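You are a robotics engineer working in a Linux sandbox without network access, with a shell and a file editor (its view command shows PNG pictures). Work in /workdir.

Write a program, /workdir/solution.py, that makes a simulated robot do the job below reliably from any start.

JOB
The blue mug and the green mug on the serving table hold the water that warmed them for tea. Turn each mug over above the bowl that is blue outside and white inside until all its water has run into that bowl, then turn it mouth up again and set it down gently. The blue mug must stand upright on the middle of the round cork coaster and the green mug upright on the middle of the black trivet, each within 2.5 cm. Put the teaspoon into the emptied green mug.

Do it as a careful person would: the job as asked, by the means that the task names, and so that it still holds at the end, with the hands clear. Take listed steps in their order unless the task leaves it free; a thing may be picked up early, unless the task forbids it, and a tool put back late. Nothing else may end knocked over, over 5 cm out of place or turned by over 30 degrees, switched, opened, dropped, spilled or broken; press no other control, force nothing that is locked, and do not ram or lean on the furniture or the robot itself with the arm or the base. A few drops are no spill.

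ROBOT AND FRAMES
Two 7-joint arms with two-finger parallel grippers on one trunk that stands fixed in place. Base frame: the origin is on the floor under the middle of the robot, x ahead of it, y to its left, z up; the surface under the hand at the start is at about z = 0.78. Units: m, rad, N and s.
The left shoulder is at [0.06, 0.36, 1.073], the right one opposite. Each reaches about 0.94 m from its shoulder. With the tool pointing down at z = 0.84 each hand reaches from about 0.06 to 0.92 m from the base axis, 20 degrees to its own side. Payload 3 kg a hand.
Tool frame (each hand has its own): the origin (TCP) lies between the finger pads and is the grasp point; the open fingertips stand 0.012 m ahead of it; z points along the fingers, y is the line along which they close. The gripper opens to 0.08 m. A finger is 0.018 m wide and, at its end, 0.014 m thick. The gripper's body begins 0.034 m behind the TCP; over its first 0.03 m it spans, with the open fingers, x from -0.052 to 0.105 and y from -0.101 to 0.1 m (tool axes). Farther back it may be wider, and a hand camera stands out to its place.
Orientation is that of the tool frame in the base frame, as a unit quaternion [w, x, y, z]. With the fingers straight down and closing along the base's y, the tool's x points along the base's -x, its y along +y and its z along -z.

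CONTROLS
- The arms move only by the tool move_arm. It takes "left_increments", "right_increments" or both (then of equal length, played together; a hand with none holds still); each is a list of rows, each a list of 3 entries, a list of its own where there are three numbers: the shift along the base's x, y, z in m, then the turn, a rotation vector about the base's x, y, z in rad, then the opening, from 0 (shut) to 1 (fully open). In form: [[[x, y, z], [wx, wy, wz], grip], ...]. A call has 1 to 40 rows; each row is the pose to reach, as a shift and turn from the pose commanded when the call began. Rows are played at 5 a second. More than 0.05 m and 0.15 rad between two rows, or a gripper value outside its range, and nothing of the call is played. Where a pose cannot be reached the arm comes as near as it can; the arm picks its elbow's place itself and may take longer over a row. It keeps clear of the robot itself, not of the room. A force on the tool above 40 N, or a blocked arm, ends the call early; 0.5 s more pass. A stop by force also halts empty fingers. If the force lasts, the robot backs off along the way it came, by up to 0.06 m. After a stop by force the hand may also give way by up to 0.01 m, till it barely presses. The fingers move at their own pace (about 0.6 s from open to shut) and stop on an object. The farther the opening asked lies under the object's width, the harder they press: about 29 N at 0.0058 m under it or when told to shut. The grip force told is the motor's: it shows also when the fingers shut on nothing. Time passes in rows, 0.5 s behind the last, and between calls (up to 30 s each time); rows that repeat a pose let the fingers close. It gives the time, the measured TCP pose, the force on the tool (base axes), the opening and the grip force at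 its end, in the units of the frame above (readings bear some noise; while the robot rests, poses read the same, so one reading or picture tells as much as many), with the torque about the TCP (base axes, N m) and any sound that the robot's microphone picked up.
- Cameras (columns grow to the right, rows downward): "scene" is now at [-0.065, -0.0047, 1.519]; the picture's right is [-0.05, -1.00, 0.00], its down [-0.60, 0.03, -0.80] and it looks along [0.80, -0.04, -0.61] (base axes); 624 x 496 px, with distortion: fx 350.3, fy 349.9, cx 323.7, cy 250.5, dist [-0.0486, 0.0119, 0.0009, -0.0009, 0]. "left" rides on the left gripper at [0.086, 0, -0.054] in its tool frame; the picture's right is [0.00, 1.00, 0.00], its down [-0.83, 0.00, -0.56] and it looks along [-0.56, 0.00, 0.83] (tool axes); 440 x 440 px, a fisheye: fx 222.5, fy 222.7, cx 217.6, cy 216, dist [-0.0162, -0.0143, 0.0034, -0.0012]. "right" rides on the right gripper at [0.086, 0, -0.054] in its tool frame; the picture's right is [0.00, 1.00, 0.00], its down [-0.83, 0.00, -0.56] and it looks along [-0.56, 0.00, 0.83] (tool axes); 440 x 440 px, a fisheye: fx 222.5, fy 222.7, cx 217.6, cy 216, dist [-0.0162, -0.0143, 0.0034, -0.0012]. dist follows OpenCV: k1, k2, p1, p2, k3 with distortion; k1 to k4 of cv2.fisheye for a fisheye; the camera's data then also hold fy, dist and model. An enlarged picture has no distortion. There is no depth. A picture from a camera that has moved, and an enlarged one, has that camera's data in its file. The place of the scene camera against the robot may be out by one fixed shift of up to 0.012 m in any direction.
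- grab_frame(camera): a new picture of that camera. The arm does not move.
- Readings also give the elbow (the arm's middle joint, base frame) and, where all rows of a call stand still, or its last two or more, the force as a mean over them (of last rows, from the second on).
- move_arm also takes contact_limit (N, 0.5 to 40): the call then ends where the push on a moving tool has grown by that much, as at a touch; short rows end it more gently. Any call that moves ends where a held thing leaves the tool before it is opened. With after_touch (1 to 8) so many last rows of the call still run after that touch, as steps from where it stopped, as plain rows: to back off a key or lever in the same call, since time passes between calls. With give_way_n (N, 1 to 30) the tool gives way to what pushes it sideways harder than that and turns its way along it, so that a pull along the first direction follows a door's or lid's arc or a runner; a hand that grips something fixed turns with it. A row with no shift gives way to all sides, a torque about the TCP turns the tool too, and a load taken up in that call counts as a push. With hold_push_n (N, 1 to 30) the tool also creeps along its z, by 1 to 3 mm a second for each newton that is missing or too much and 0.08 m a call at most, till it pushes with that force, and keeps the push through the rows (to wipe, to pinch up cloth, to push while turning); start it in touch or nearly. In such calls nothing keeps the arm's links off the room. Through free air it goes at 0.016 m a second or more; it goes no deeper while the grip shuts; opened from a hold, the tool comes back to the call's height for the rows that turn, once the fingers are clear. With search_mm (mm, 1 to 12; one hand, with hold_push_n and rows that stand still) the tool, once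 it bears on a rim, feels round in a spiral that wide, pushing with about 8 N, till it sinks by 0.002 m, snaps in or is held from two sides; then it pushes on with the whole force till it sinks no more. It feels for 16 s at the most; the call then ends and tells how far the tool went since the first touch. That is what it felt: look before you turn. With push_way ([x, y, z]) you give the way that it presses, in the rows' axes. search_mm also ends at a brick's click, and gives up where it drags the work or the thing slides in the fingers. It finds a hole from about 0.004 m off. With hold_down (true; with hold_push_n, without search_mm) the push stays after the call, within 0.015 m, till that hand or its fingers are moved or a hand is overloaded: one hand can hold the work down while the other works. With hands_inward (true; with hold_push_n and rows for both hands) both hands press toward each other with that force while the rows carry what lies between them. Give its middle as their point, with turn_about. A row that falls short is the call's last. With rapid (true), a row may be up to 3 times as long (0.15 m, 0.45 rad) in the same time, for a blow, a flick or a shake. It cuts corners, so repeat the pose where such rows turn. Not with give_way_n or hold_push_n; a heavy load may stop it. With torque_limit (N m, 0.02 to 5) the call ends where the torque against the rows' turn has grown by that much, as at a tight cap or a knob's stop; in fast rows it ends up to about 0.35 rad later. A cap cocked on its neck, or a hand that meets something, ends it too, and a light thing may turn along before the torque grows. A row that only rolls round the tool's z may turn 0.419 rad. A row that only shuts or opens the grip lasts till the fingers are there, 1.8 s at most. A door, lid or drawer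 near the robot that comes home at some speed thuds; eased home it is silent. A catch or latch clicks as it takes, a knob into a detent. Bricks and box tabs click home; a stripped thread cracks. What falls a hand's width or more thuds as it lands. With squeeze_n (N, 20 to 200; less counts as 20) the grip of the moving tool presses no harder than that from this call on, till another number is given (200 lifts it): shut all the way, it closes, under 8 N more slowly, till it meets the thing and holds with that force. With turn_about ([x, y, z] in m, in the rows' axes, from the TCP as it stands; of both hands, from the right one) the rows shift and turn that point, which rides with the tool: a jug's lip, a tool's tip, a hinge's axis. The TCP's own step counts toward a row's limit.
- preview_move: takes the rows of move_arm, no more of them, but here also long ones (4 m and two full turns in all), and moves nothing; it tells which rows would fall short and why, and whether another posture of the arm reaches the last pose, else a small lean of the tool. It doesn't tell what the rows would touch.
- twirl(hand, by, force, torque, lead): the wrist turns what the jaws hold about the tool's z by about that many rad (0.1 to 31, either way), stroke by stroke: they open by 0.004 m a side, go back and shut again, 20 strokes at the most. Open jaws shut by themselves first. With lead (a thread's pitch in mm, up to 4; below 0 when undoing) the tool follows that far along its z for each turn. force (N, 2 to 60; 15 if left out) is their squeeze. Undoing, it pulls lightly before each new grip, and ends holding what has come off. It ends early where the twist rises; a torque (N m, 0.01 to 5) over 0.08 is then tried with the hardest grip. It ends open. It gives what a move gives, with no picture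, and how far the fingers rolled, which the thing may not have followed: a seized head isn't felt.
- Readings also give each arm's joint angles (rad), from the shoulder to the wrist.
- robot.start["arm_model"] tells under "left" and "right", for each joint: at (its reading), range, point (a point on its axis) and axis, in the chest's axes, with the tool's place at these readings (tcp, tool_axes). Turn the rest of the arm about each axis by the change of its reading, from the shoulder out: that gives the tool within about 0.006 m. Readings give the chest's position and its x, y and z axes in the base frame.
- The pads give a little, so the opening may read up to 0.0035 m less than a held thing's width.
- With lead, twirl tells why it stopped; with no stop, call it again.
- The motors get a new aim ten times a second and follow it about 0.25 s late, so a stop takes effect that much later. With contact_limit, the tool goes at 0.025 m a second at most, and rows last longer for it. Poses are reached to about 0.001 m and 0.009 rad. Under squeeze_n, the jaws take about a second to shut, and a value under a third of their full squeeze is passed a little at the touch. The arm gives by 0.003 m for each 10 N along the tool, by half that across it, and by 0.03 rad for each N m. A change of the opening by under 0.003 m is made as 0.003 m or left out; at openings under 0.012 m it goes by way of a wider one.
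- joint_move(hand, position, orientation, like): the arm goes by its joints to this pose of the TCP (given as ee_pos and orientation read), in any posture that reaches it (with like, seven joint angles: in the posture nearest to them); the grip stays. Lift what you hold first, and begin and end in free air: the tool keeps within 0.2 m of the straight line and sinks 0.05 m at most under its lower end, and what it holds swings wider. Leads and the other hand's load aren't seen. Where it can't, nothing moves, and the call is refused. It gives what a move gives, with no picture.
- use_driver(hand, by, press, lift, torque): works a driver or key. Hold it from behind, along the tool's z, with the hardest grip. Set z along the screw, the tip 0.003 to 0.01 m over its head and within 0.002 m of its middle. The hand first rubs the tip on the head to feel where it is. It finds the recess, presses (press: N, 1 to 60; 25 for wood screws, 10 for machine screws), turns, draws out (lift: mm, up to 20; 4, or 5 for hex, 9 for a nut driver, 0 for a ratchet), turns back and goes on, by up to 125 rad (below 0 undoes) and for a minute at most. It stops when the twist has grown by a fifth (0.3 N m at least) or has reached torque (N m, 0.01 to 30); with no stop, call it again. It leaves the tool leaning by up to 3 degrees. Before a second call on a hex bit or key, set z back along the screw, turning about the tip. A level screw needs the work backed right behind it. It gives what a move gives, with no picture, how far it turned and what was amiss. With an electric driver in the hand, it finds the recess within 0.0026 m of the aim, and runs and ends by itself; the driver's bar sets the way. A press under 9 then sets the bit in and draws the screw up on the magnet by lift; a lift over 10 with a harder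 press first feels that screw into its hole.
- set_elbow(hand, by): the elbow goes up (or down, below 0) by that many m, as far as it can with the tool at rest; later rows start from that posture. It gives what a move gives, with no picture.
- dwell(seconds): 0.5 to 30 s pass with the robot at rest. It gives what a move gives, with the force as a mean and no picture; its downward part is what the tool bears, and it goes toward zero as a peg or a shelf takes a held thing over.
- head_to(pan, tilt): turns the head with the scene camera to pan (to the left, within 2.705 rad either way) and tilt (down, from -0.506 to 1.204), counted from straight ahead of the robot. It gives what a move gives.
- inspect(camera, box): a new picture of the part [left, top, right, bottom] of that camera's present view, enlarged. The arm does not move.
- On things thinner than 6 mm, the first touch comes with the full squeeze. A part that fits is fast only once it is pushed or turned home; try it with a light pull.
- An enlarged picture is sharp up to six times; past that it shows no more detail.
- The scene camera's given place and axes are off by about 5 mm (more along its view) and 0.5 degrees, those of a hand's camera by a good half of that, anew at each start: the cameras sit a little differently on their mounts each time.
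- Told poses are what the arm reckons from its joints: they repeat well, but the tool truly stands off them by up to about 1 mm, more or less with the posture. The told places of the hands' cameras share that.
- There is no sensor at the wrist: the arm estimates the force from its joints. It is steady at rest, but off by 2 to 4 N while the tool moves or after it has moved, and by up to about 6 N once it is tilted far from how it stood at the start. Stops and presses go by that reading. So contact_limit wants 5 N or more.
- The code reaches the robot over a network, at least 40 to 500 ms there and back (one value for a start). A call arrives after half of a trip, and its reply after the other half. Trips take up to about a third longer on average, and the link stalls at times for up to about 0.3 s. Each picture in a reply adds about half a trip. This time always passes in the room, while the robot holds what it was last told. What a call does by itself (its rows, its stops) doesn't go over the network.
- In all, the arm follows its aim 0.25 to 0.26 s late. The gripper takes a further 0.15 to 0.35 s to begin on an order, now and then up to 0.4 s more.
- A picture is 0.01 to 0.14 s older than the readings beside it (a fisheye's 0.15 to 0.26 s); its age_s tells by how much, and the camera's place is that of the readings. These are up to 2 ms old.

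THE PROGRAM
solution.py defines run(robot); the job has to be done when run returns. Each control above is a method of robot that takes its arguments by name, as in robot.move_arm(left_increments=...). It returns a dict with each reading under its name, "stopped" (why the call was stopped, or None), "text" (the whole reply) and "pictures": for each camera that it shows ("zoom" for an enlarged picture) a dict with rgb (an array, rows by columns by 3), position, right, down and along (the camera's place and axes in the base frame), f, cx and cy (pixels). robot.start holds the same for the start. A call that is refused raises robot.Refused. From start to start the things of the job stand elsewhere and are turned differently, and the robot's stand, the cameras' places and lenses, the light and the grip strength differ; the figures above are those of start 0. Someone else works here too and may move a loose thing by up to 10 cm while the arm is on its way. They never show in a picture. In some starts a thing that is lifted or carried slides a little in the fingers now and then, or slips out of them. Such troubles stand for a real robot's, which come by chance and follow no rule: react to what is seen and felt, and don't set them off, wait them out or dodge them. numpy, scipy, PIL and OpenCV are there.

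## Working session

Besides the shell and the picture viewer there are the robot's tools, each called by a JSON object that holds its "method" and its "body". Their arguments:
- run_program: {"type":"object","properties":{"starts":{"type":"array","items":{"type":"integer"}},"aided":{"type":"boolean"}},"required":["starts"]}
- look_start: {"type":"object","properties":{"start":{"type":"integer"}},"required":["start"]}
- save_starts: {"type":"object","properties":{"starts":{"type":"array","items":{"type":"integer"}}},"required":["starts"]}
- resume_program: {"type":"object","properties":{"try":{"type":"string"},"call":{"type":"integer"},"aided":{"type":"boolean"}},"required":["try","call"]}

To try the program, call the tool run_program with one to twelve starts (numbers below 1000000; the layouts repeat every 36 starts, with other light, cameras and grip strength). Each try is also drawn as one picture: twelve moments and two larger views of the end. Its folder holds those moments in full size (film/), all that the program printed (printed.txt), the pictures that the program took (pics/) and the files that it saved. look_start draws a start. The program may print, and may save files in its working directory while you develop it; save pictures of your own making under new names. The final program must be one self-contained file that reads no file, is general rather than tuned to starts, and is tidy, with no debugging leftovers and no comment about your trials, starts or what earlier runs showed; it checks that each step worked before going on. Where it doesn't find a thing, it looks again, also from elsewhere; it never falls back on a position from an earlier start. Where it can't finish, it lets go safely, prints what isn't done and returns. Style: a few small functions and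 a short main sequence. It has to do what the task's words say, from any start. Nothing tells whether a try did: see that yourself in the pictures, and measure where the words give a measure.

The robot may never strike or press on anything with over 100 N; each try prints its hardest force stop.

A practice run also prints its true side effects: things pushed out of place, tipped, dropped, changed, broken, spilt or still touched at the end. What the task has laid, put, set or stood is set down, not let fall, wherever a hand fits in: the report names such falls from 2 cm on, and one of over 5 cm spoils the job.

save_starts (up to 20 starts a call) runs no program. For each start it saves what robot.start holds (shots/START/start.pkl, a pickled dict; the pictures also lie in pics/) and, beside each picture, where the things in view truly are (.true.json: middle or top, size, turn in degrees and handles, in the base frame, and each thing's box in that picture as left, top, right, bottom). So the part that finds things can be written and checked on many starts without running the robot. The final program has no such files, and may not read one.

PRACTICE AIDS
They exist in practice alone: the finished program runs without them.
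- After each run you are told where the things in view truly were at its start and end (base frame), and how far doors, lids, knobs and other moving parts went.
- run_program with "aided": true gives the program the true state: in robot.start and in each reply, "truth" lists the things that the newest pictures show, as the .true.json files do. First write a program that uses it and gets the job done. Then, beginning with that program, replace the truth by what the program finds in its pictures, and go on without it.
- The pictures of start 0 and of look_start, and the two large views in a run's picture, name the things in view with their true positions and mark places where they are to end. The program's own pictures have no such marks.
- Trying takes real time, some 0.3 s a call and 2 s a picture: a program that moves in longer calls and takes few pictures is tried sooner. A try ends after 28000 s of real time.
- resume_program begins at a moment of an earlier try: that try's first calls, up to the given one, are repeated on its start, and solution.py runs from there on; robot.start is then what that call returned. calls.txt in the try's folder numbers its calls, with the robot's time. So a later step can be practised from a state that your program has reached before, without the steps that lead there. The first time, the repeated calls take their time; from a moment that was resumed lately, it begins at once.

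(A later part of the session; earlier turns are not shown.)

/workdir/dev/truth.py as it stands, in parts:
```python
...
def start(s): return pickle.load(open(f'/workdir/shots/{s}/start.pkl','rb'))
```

View /workdir/dev/m0.png

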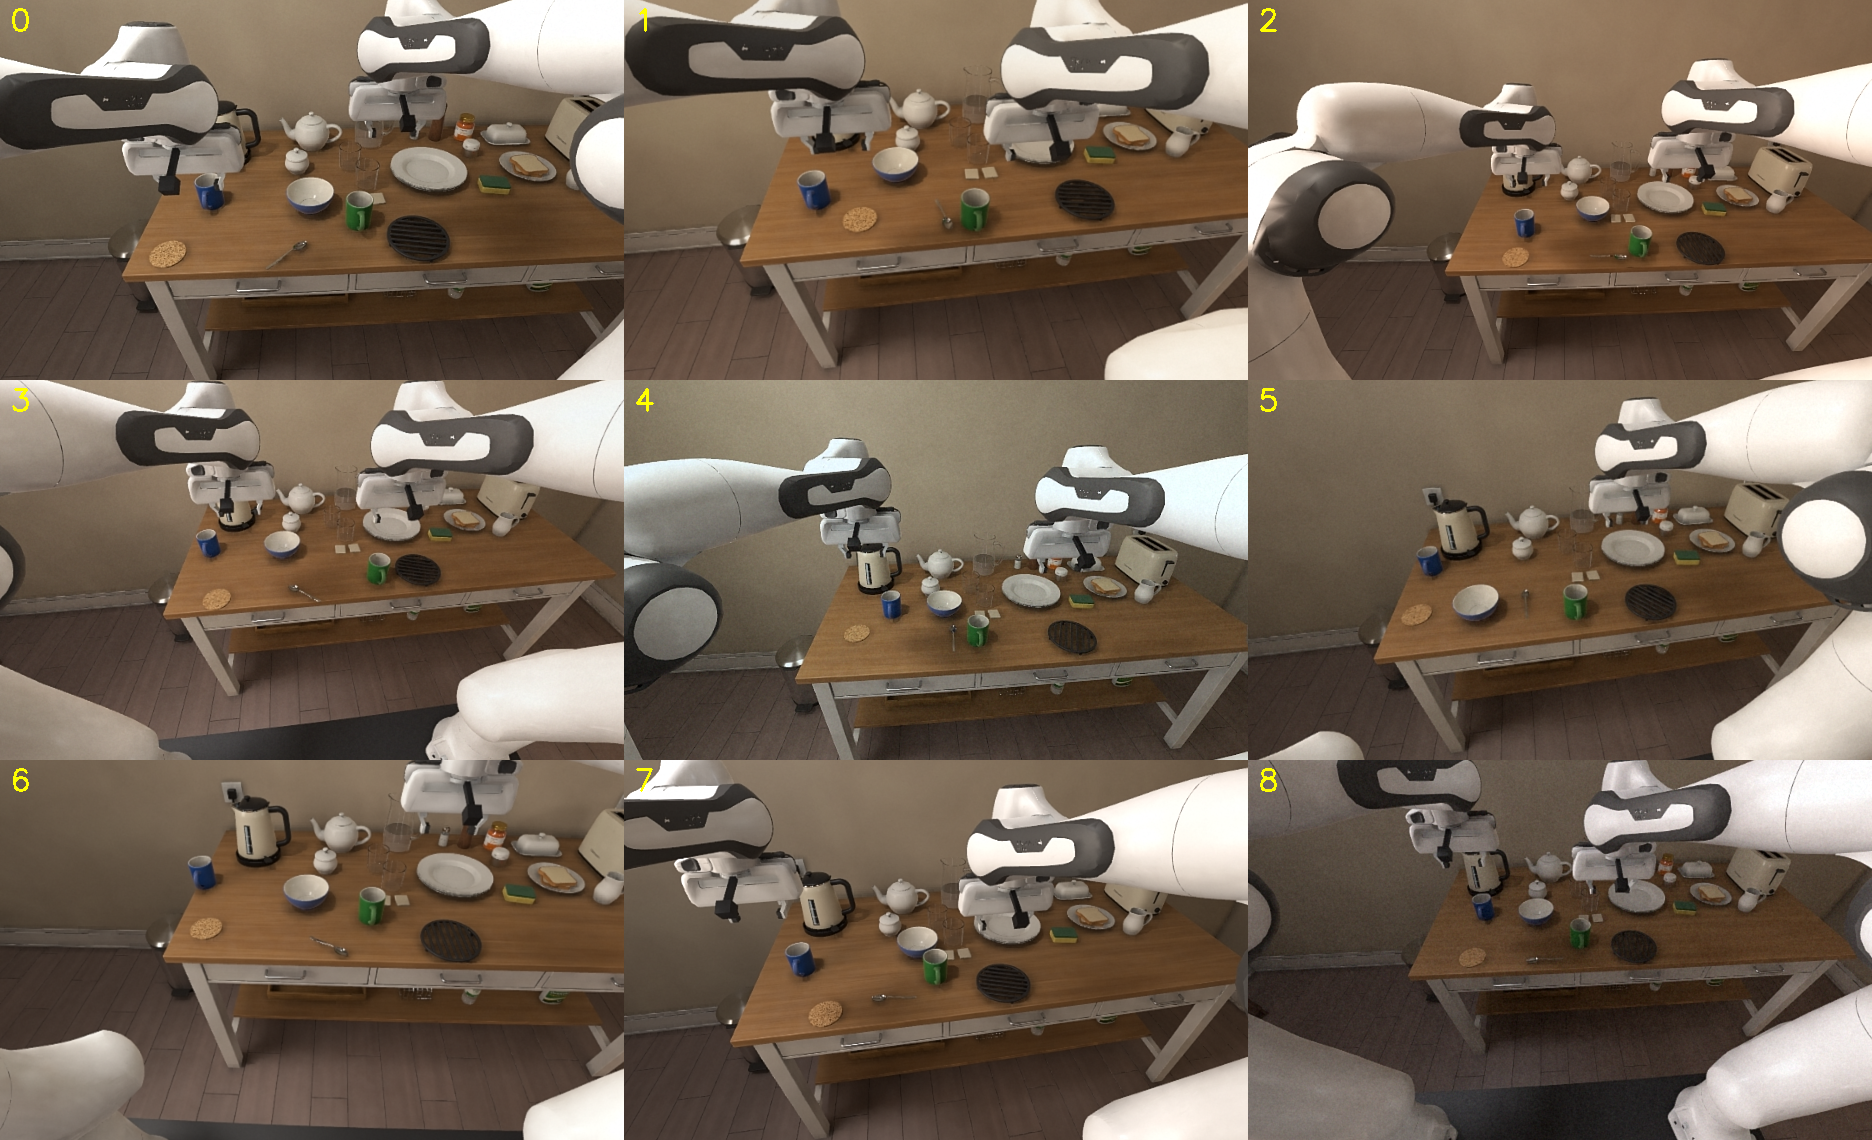

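View /workdir/dev/m1.png

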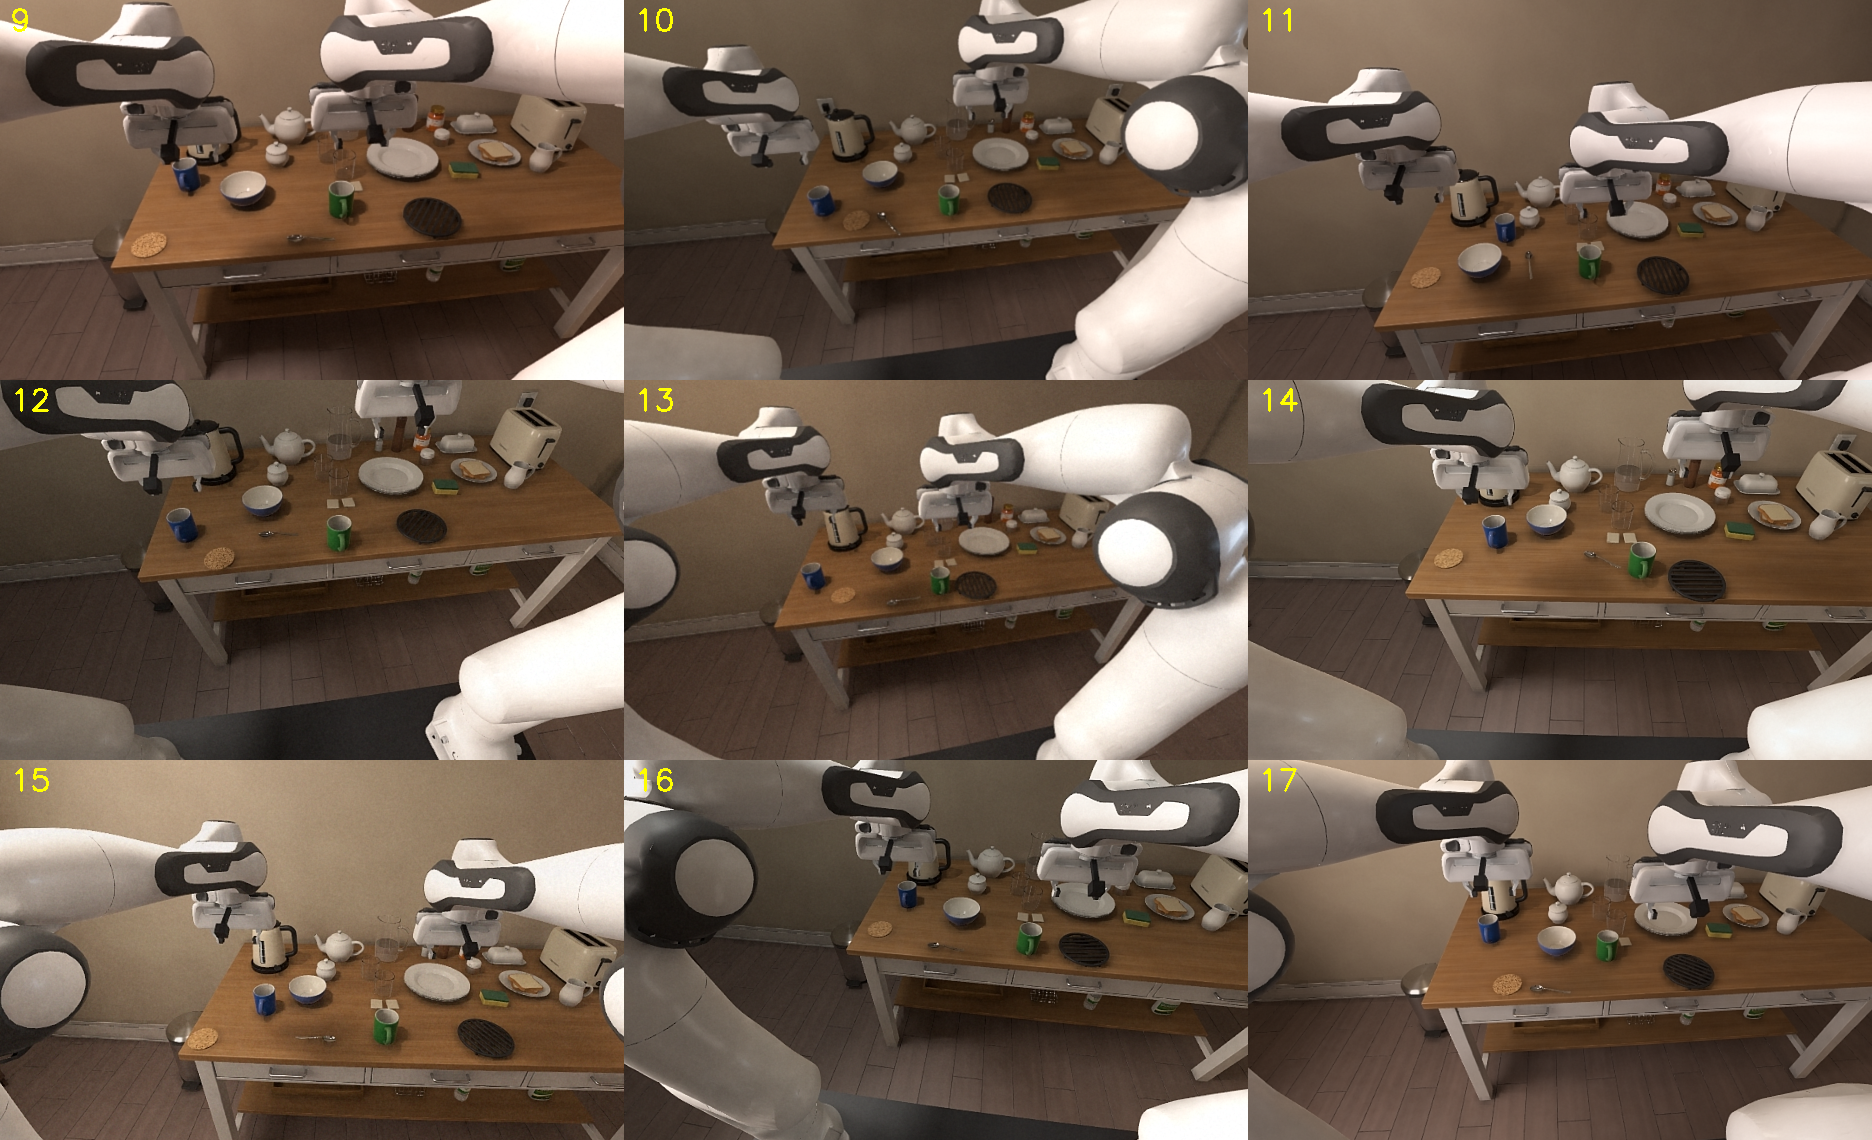

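View /workdir/dev/m2.png

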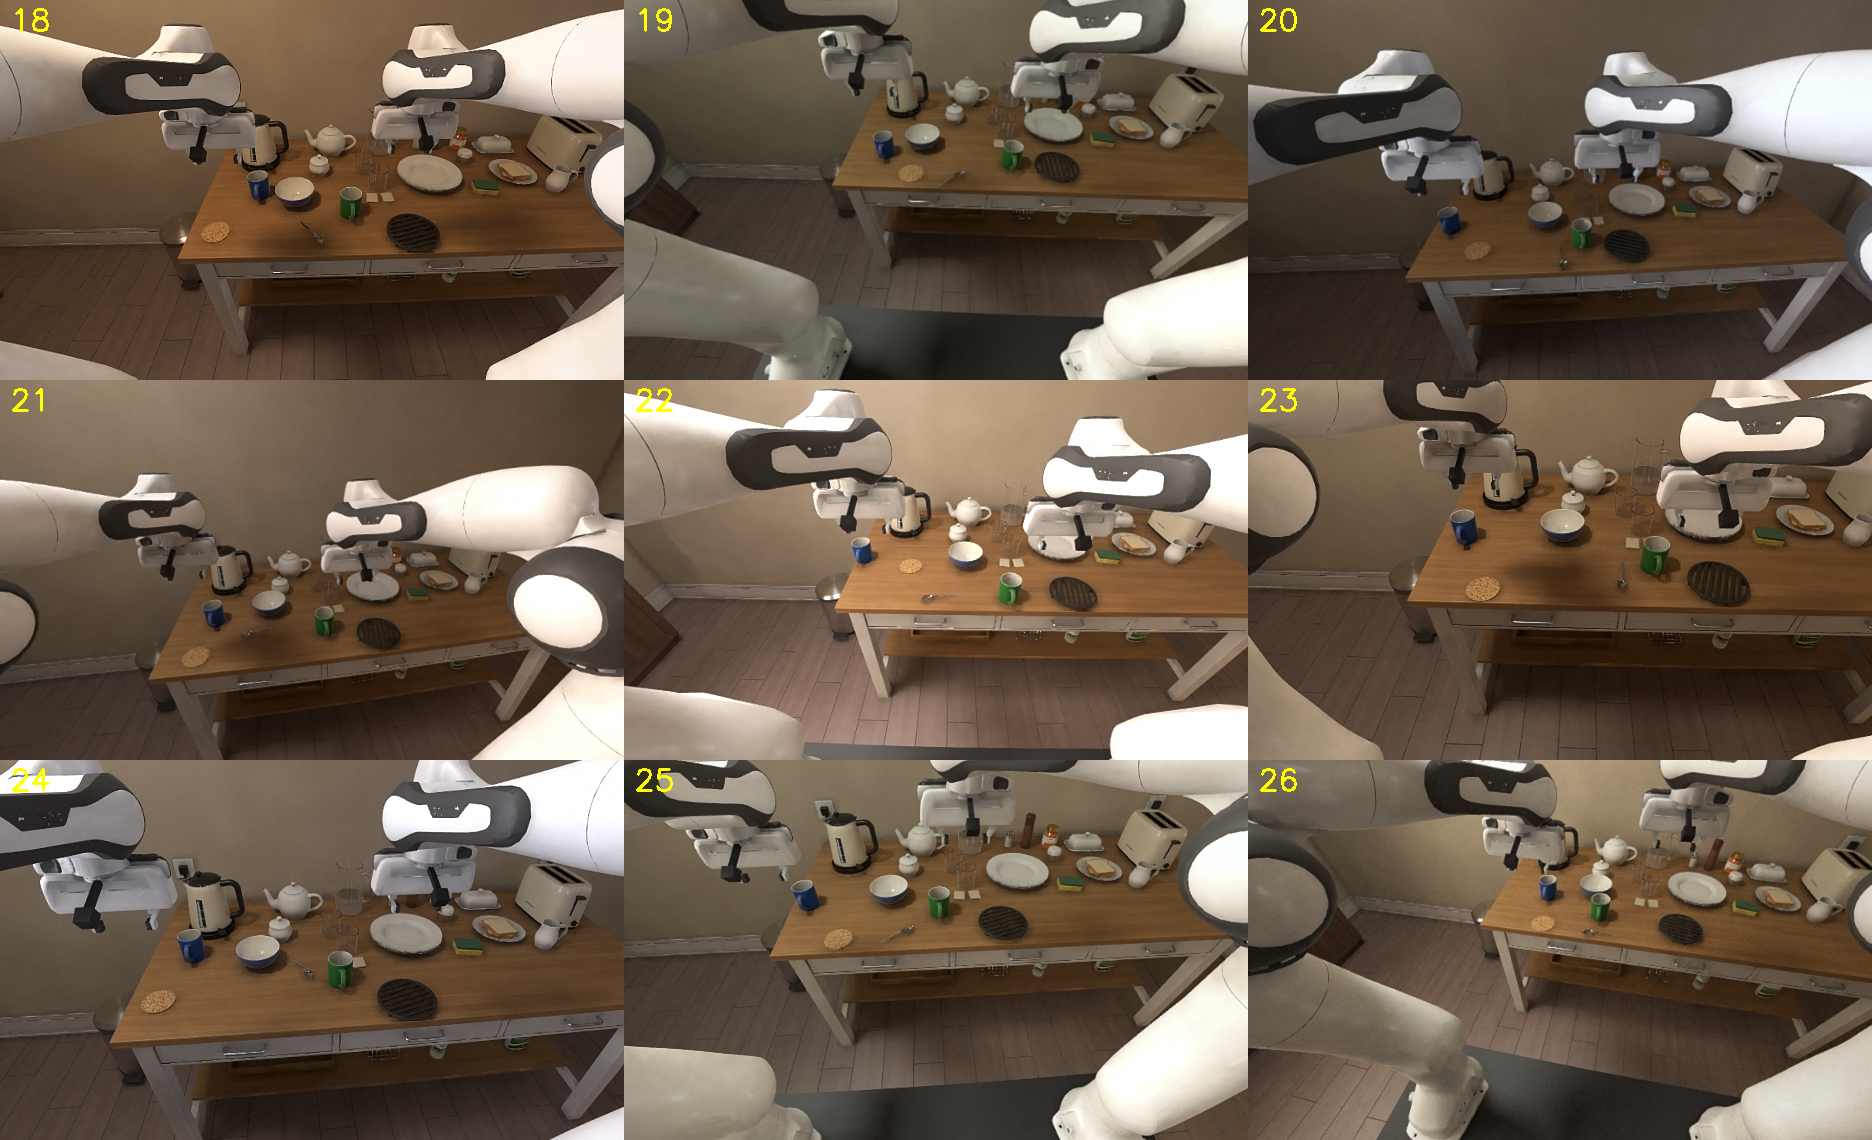

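View /workdir/dev/m3.png

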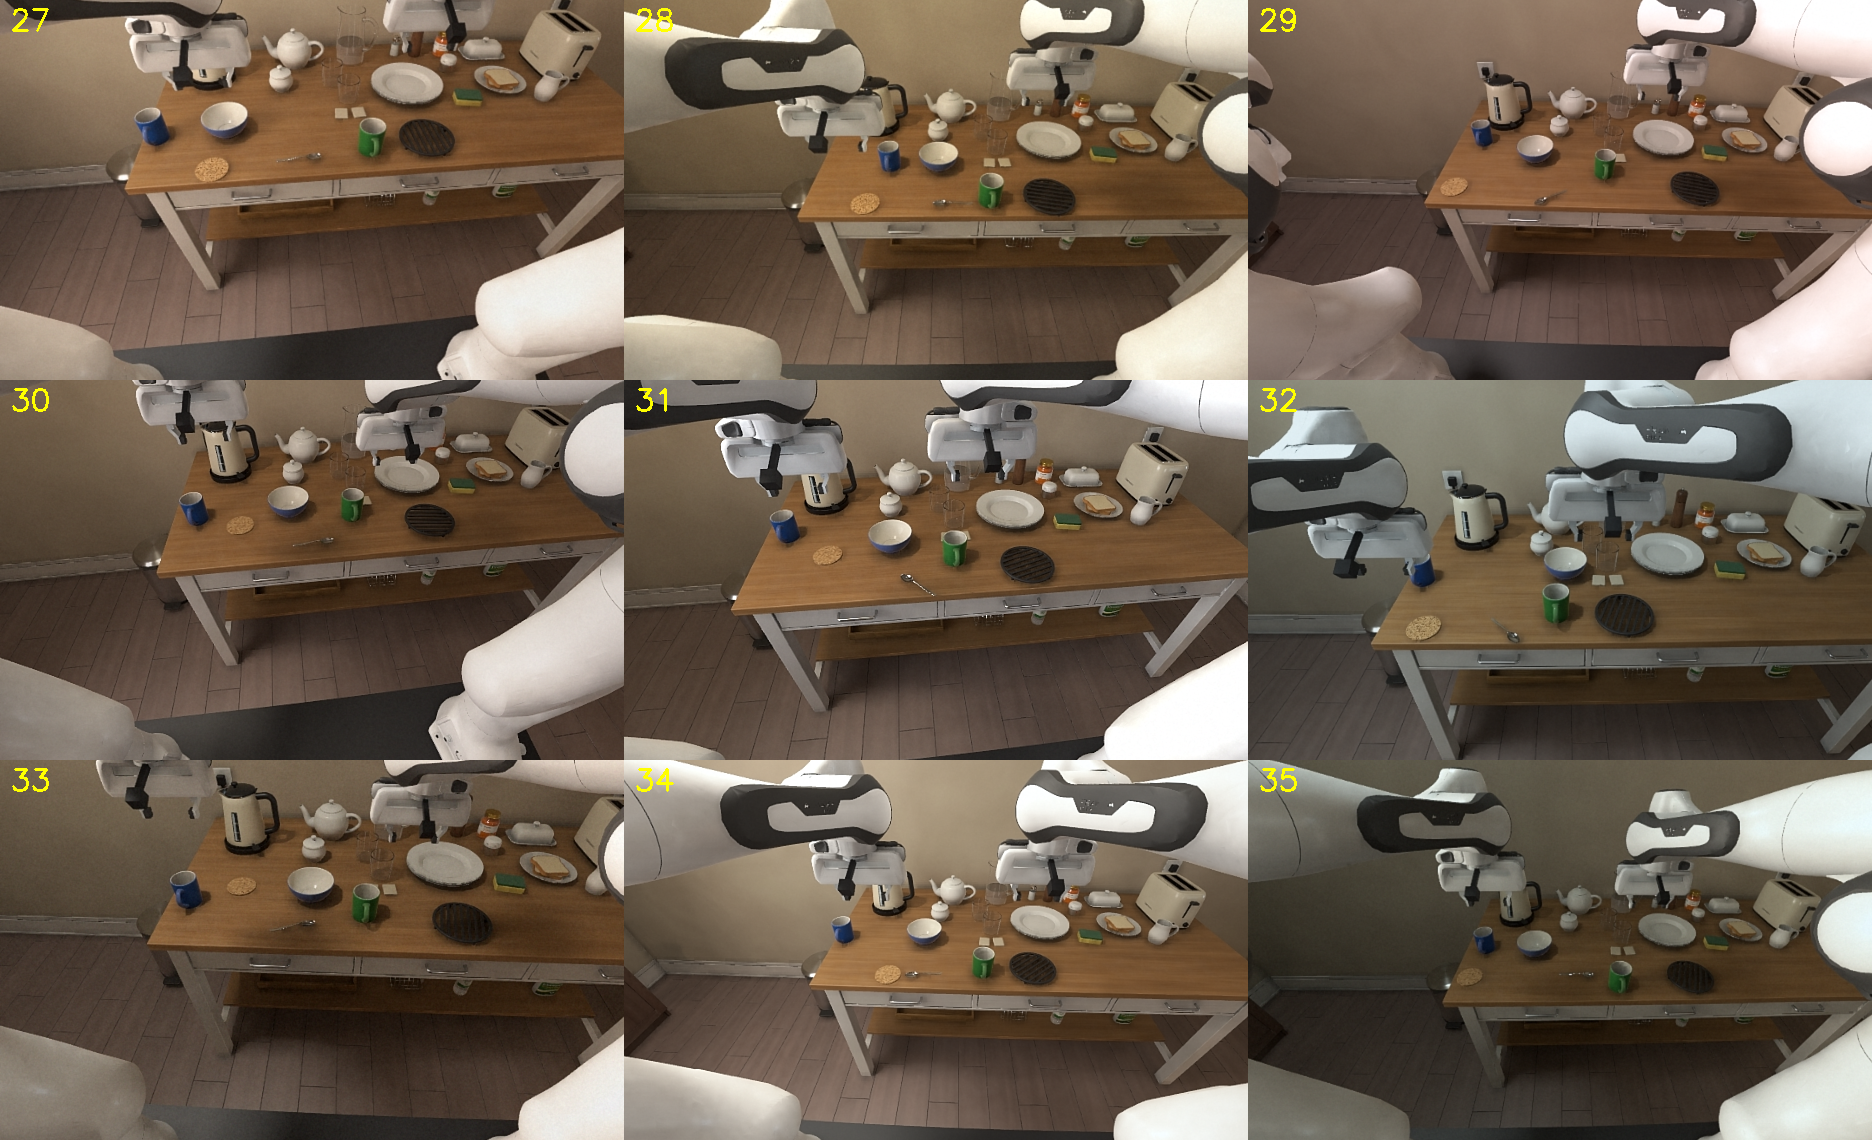

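```bash
cd /workdir; cat > solution.py <<'E'
import numpy as np
def run(robot):
    T=robot.start['truth']
    print(T)
    robot.inspect(camera='scene',box=[170,215,250,280])
    robot.inspect(camera='scene',box=[320,240,400,305])
    robot.inspect(camera='right',box=[205,145,285,225])
    robot.inspect(camera='right',box=[365,190,435,260])
    robot.inspect(camera='left',box=[220,245,300,325])
    robot.inspect(camera='right',box=[300,90,380,170])
    r=robot.inspect(camera='right',box=[105,90,205,190])
    print(r['text']); print({k:v for k,v in r['pictures']['zoom'].items() if k!='rgb'}, r['pictures']['zoom']['rgb'].shape)
    r=robot.move_arm(left_increments=[[[0,0,0],[0,0,0],0.2]]*3)
    print(r['text']); print(r.keys(), r['pictures'].keys())
    r=robot.preview_move(left_increments=[[[0.2,0,-0.1],[0,-1.0,0],0.2],[[0.7,0,-0.1],[0,-1.0,0],0.2]])
    print(r)
    print([a for a in dir(robot) if not a.startswith('__')])
E
```

```text
(no output)
```

{"method": "run_program", "body": {"starts": [0], "aided": true}}

```text
start 0: the program ran to its end; ended at 5 s after 9 calls; force stops 0; side effects: none; picture: runs/003_start0/film.png
truly, at the start (base frame, m): mug middle [0.823, 0.312, 0.827], turned 180.0 degrees; slop bowl middle [0.804, -0.01, 0.814], turned 93.0 degrees; coaster top [0.62, 0.394, 0.786], turned 99.0 degrees; mug middle [0.705, -0.154, 0.827], turned 180.0 degrees; trivet top [0.641, -0.318, 0.798], turned 79.0 degrees; teaspoon middle [0.599, 0.06, 0.787], turned -52.0 degrees; trivet middle [0.641, -0.318, 0.789], turned 79.0 degrees; coaster middle [0.62, 0.394, 0.783], turned 99.0 degrees; tea bag middle [0.833, -0.172, 0.784]; tea bag middle [0.834, -0.234, 0.784]; tumbler middle [0.91, -0.205, 0.826], turned -90.0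 degrees
truly, at the end (base frame, m): mug middle [0.823, 0.312, 0.827], turned 180.0 degrees; slop bowl middle [0.804, -0.01, 0.814], turned 93.0 degrees; coaster top [0.62, 0.394, 0.786], turned 99.0 degrees; mug middle [0.705, -0.154, 0.827], turned 180.0 degrees; trivet top [0.641, -0.318, 0.798], turned 79.0 degrees; teaspoon middle [0.599, 0.06, 0.787], turned -52.0 degrees; trivet middle [0.641, -0.318, 0.789], turned 79.0 degrees; coaster middle [0.62, 0.394, 0.783], turned 99.0 degrees; tea bag middle [0.833, -0.172, 0.784]; tea bag middle [0.834, -0.234, 0.784]; tumbler middle [0.91, -0.205, 0.826], turned -90.0 degrees
, 0.649]
dict_keys(['stopped', 'text', 'clock', 'left_ee_pos', 'left_orientation', 'left_wrist_force', 'left_mean force', 'left_torque', 'left_opening', 'left_gripper_force', 'left_joint angles', 'left_elbow', 'right_ee_pos', 'right_orientation', 'right_wrist_force', 'right_mean force', 'right_torque', 'right_opening', 'right_gripper_force', 'right_joint angles', 'right_elbow', "left joints allow a turn about the tool's z of", 'chest position', 'chest axes', 'head pan, tilt', 'truth', 'pictures']) dict_keys([])
{'stopped': None, 'text': 'left hand would fall short: row 2 (row 2: the arm is stretched; short by 0.191 m and 0.0 rad; no clear posture reaches the last pose from here)', 'left hand would fall short': 'row 2 (row 2: the arm is stretched; short by 0.191 m and 0.0 rad; no clear posture reaches the last pose from here)', 'truth': [{'name': 'mug', 'centre': [0.823, 0.312, 0.827], 'size': [0.116, 0.078, 0.095], 'yaw': 180.0, 'tilt': 0, 'foot_top_z': [0.78, 0.875], 'handles': [[0.77, 0.312, 0.835]]}, {'name': 'slop bowl', 'centre': [0.804, -0.01, 0.814], 'size': [0.15, 0.148, 0.068], 'yaw': 93.0, 'tilt': 0, 'foot_top_z': [0.78, 0.848]},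 {'name': 'coaster', 'top': [0.62, 0.394, 0.786], 'size': [0.08, 0.08], 'yaw': 99.0}, {'name': 'mug', 'centre': [0.705, -0.154, 0.827], 'size': [0.116, 0.078, 0.095], 'yaw': 180.0, 'tilt': 0, 'foot_top_z': [0.78, 0.875], 'handles': [[0.651, -0.154, 0.835]]}, {'name': 'trivet', 'top': [0.641, -0.318, 0.798], 'size': [0.122, 0.122], 'yaw': 79.0}, {'name': 'teaspoon', 'centre': [0.599, 0.06, 0.787], 'size': [0.14, 0.029, 0.014], 'yaw': -52.0, 'tilt': 0, 'foot_top_z': [0.78, 0.794], 'handles': [[0.587, 0.075, 0.787]]}, {'name': 'trivet', 'centre': [0.641, -0.318, 0.789], 'size': [0.18, 0.18, 0.018], 'yaw': 79.0, 'tilt': 0, 'foot_top_z': [0.78, 0.798]}, {'name': 'coaster', 'centre': [0.62, 0.394, 0.783], 'size': [0.1, 0.1, 0.006], 'yaw': 99.0, 'tilt': 0, 'foot_top_z': [0.78, 0.786]}, {'name': 'tea bag', 'centre': [0.833, -0.172, 0.784], 'corners': [[0.857, -0.196, 0.784], [0.861, -0.154, 0.784], [0.809, -0.149, 0.784], [0.805, -0.191, 0.784]], 'top_z': 0.788}, {'name': 'tea bag', 'centre': [0.834, -0.234, 0.784], 'corners': [[0.809, -0.257, 0.784], [0.861, -0.254, 0.784], [0.859, -0.212, 0.784], [0.807, -0.215, 0.784]], 'top_z': 0.788}, {'name': 'tumbler', 'centre': [0.91, -0.205, 0.826], 'size': [0.08, 0.078, 0.092], 'yaw': -90.0, 'tilt': 0, 'foot_top_z': [0.78, 0.872]}], 'pictures': {}}
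['Refused', '_answer', '_n', 'start']
```

```bash
cd /workdir; ls runs/003_start0 runs/003_start0/pics; cat runs/003_start0/calls.txt; grep -v "^\[{" runs/003_start0/printed.txt | cut -c1-400 | head -60; cat > dev/mp.py <<'E'
import sys,cv2,numpy as np
# usage: mp.py out cols size files...
out,cols,size=sys.argv[1],int(sys.argv[2]),int(sys.argv[3])
ims=[]
for f in sys.argv[4:]:
    im=cv2.imread(f); s=size/max(im.shape[:2]); im=cv2.resize(im,None,fx=s,fy=s,interpolation=cv2.INTER_AREA if s<1 else cv2.INTER_CUBIC)
    cv2.putText(im,f.split('/')[-1][:-4],(4,14),0,0.45,(0,255,255),1); ims.append(im)
h=max(i.shape[0] for i in ims); w=max(i.shape[1] for i in ims); rows=(len(ims)+cols-1)//cols
M=np.zeros((rows*h,cols*w,3),np.uint8)
for k,i in enumerate(ims): M[k//cols*h:k//cols*h+i.shape[0],k%cols*w:k%cols*w+i.shape[1]]=i
cv2.imwrite(out,M)
E
python3 dev/mp.py dev/v.png 4 440 runs/003_start0/pics/*zoom*.png
```

```text
runs/003_start0:
calls.txt
film
film.png
pics
printed.txt
solution.py

runs/003_start0/pics:
000_left.json
000_left.png
000_right.json
000_right.png
000_scene.json
000_scene.png
001_zoom.json
001_zoom.png
002_zoom.json
002_zoom.png
003_zoom.json
003_zoom.png
004_zoom.json
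004_zoom.png
005_zoom.json
005_zoom.png
006_zoom.json
006_zoom.png
007_zoom.json
007_zoom.png
1 0.1 s inspect
2 0.5 s inspect
3 0.9 s inspect
4 1.3 s inspect
5 1.7 s inspect
6 2.1 s inspect
7 2.5 s inspect
8 4.6 s move_arm
9 4.8 s preview_move
3.27 times; it has an f, cx and cy of its own
{'position': array([ 0.5353, -0.1998,  1.2034]), 'right': array([6.e-04, 1.e+00, 9.e-04]), 'down': array([ 0.8275, -0.0011,  0.5616]), 'along': array([ 5.616e-01,  4.000e-04, -8.275e-01]), 'f': 726.8, 'cx': 475.5, 'cy': 525.2, 'age_s': 0.229} (440, 440, 3)
clock: 4.6
left_ee_pos: [0.4758, 0.2087, 1.1274]
left_orientation: [0.001, 0.0, 1.0, 0.0]
left_wrist_force: [0.1, 0.0, 0.0]
left_mean force: [0.02, 0.0, 0.02]
left_torque: [0.0, 0.0, 0.0]
left_opening: 0.0165
left_gripper_force: 0.0
left_joint angles: [0.19, -0.361, 0.143, 2.302, 0.054, 1.197, 0.304]
left_elbow: [0.0229, 0.3549, 1.3972]
right_ee_pos: [0.6214, -0.1999, 1.1494]
right_orientation: [0.0, 0.001, 1.0, 0.0]
right_wrist_force: [-0.6, -1.0, 0.1]
right_mean force: [-0.59, -0.93, 0.09]
right_torque: [0.11, -0.04, 0.03]
right_opening: 0.08
right_gripper_force: 0.1
right_joint angles: [0.197, 0.068, 0.084, 1.78, -0.005, 1.293, 0.283]
right_elbow: [0.1602, -0.333, 1.383]
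left joints allow a turn about the tool's z of: [4.189, -1.92]
chest position: [-0.0001, -0.0002, 1.073]
chest axes: [[1.0, 0.0, 0.0], [0.0, 1.0, 0.0], [0.0, 0.0, 1.0]]
head pan, tilt: [-0.049, 0.649]
dict_keys(['stopped', 'text', 'clock', 'left_ee_pos', 'left_orientation', 'left_wrist_force', 'left_mean force', 'left_torque', 'left_opening', 'left_gripper_force', 'left_joint angles', 'left_elbow', 'right_ee_pos', 'right_orientation', 'right_wrist_force', 'right_mean force', 'right_torque', 'right_opening', 'right_gripper_force', 'right_joint angles', 'right_elbow', "left joints allow a turn ab
{'stopped': None, 'text': 'left hand would fall short: row 2 (row 2: the arm is stretched; short by 0.191 m and 0.0 rad; no clear posture reaches the last pose from here)', 'left hand would fall short': 'row 2 (row 2: the arm is stretched; short by 0.191 m and 0.0 rad; no clear posture reaches the last pose from here)', 'truth': [{'name': 'mug', 'centre': [0.823, 0.312, 0.827], 'size': [0.116, 0.0
['Refused', '_answer', '_n', 'start']
```

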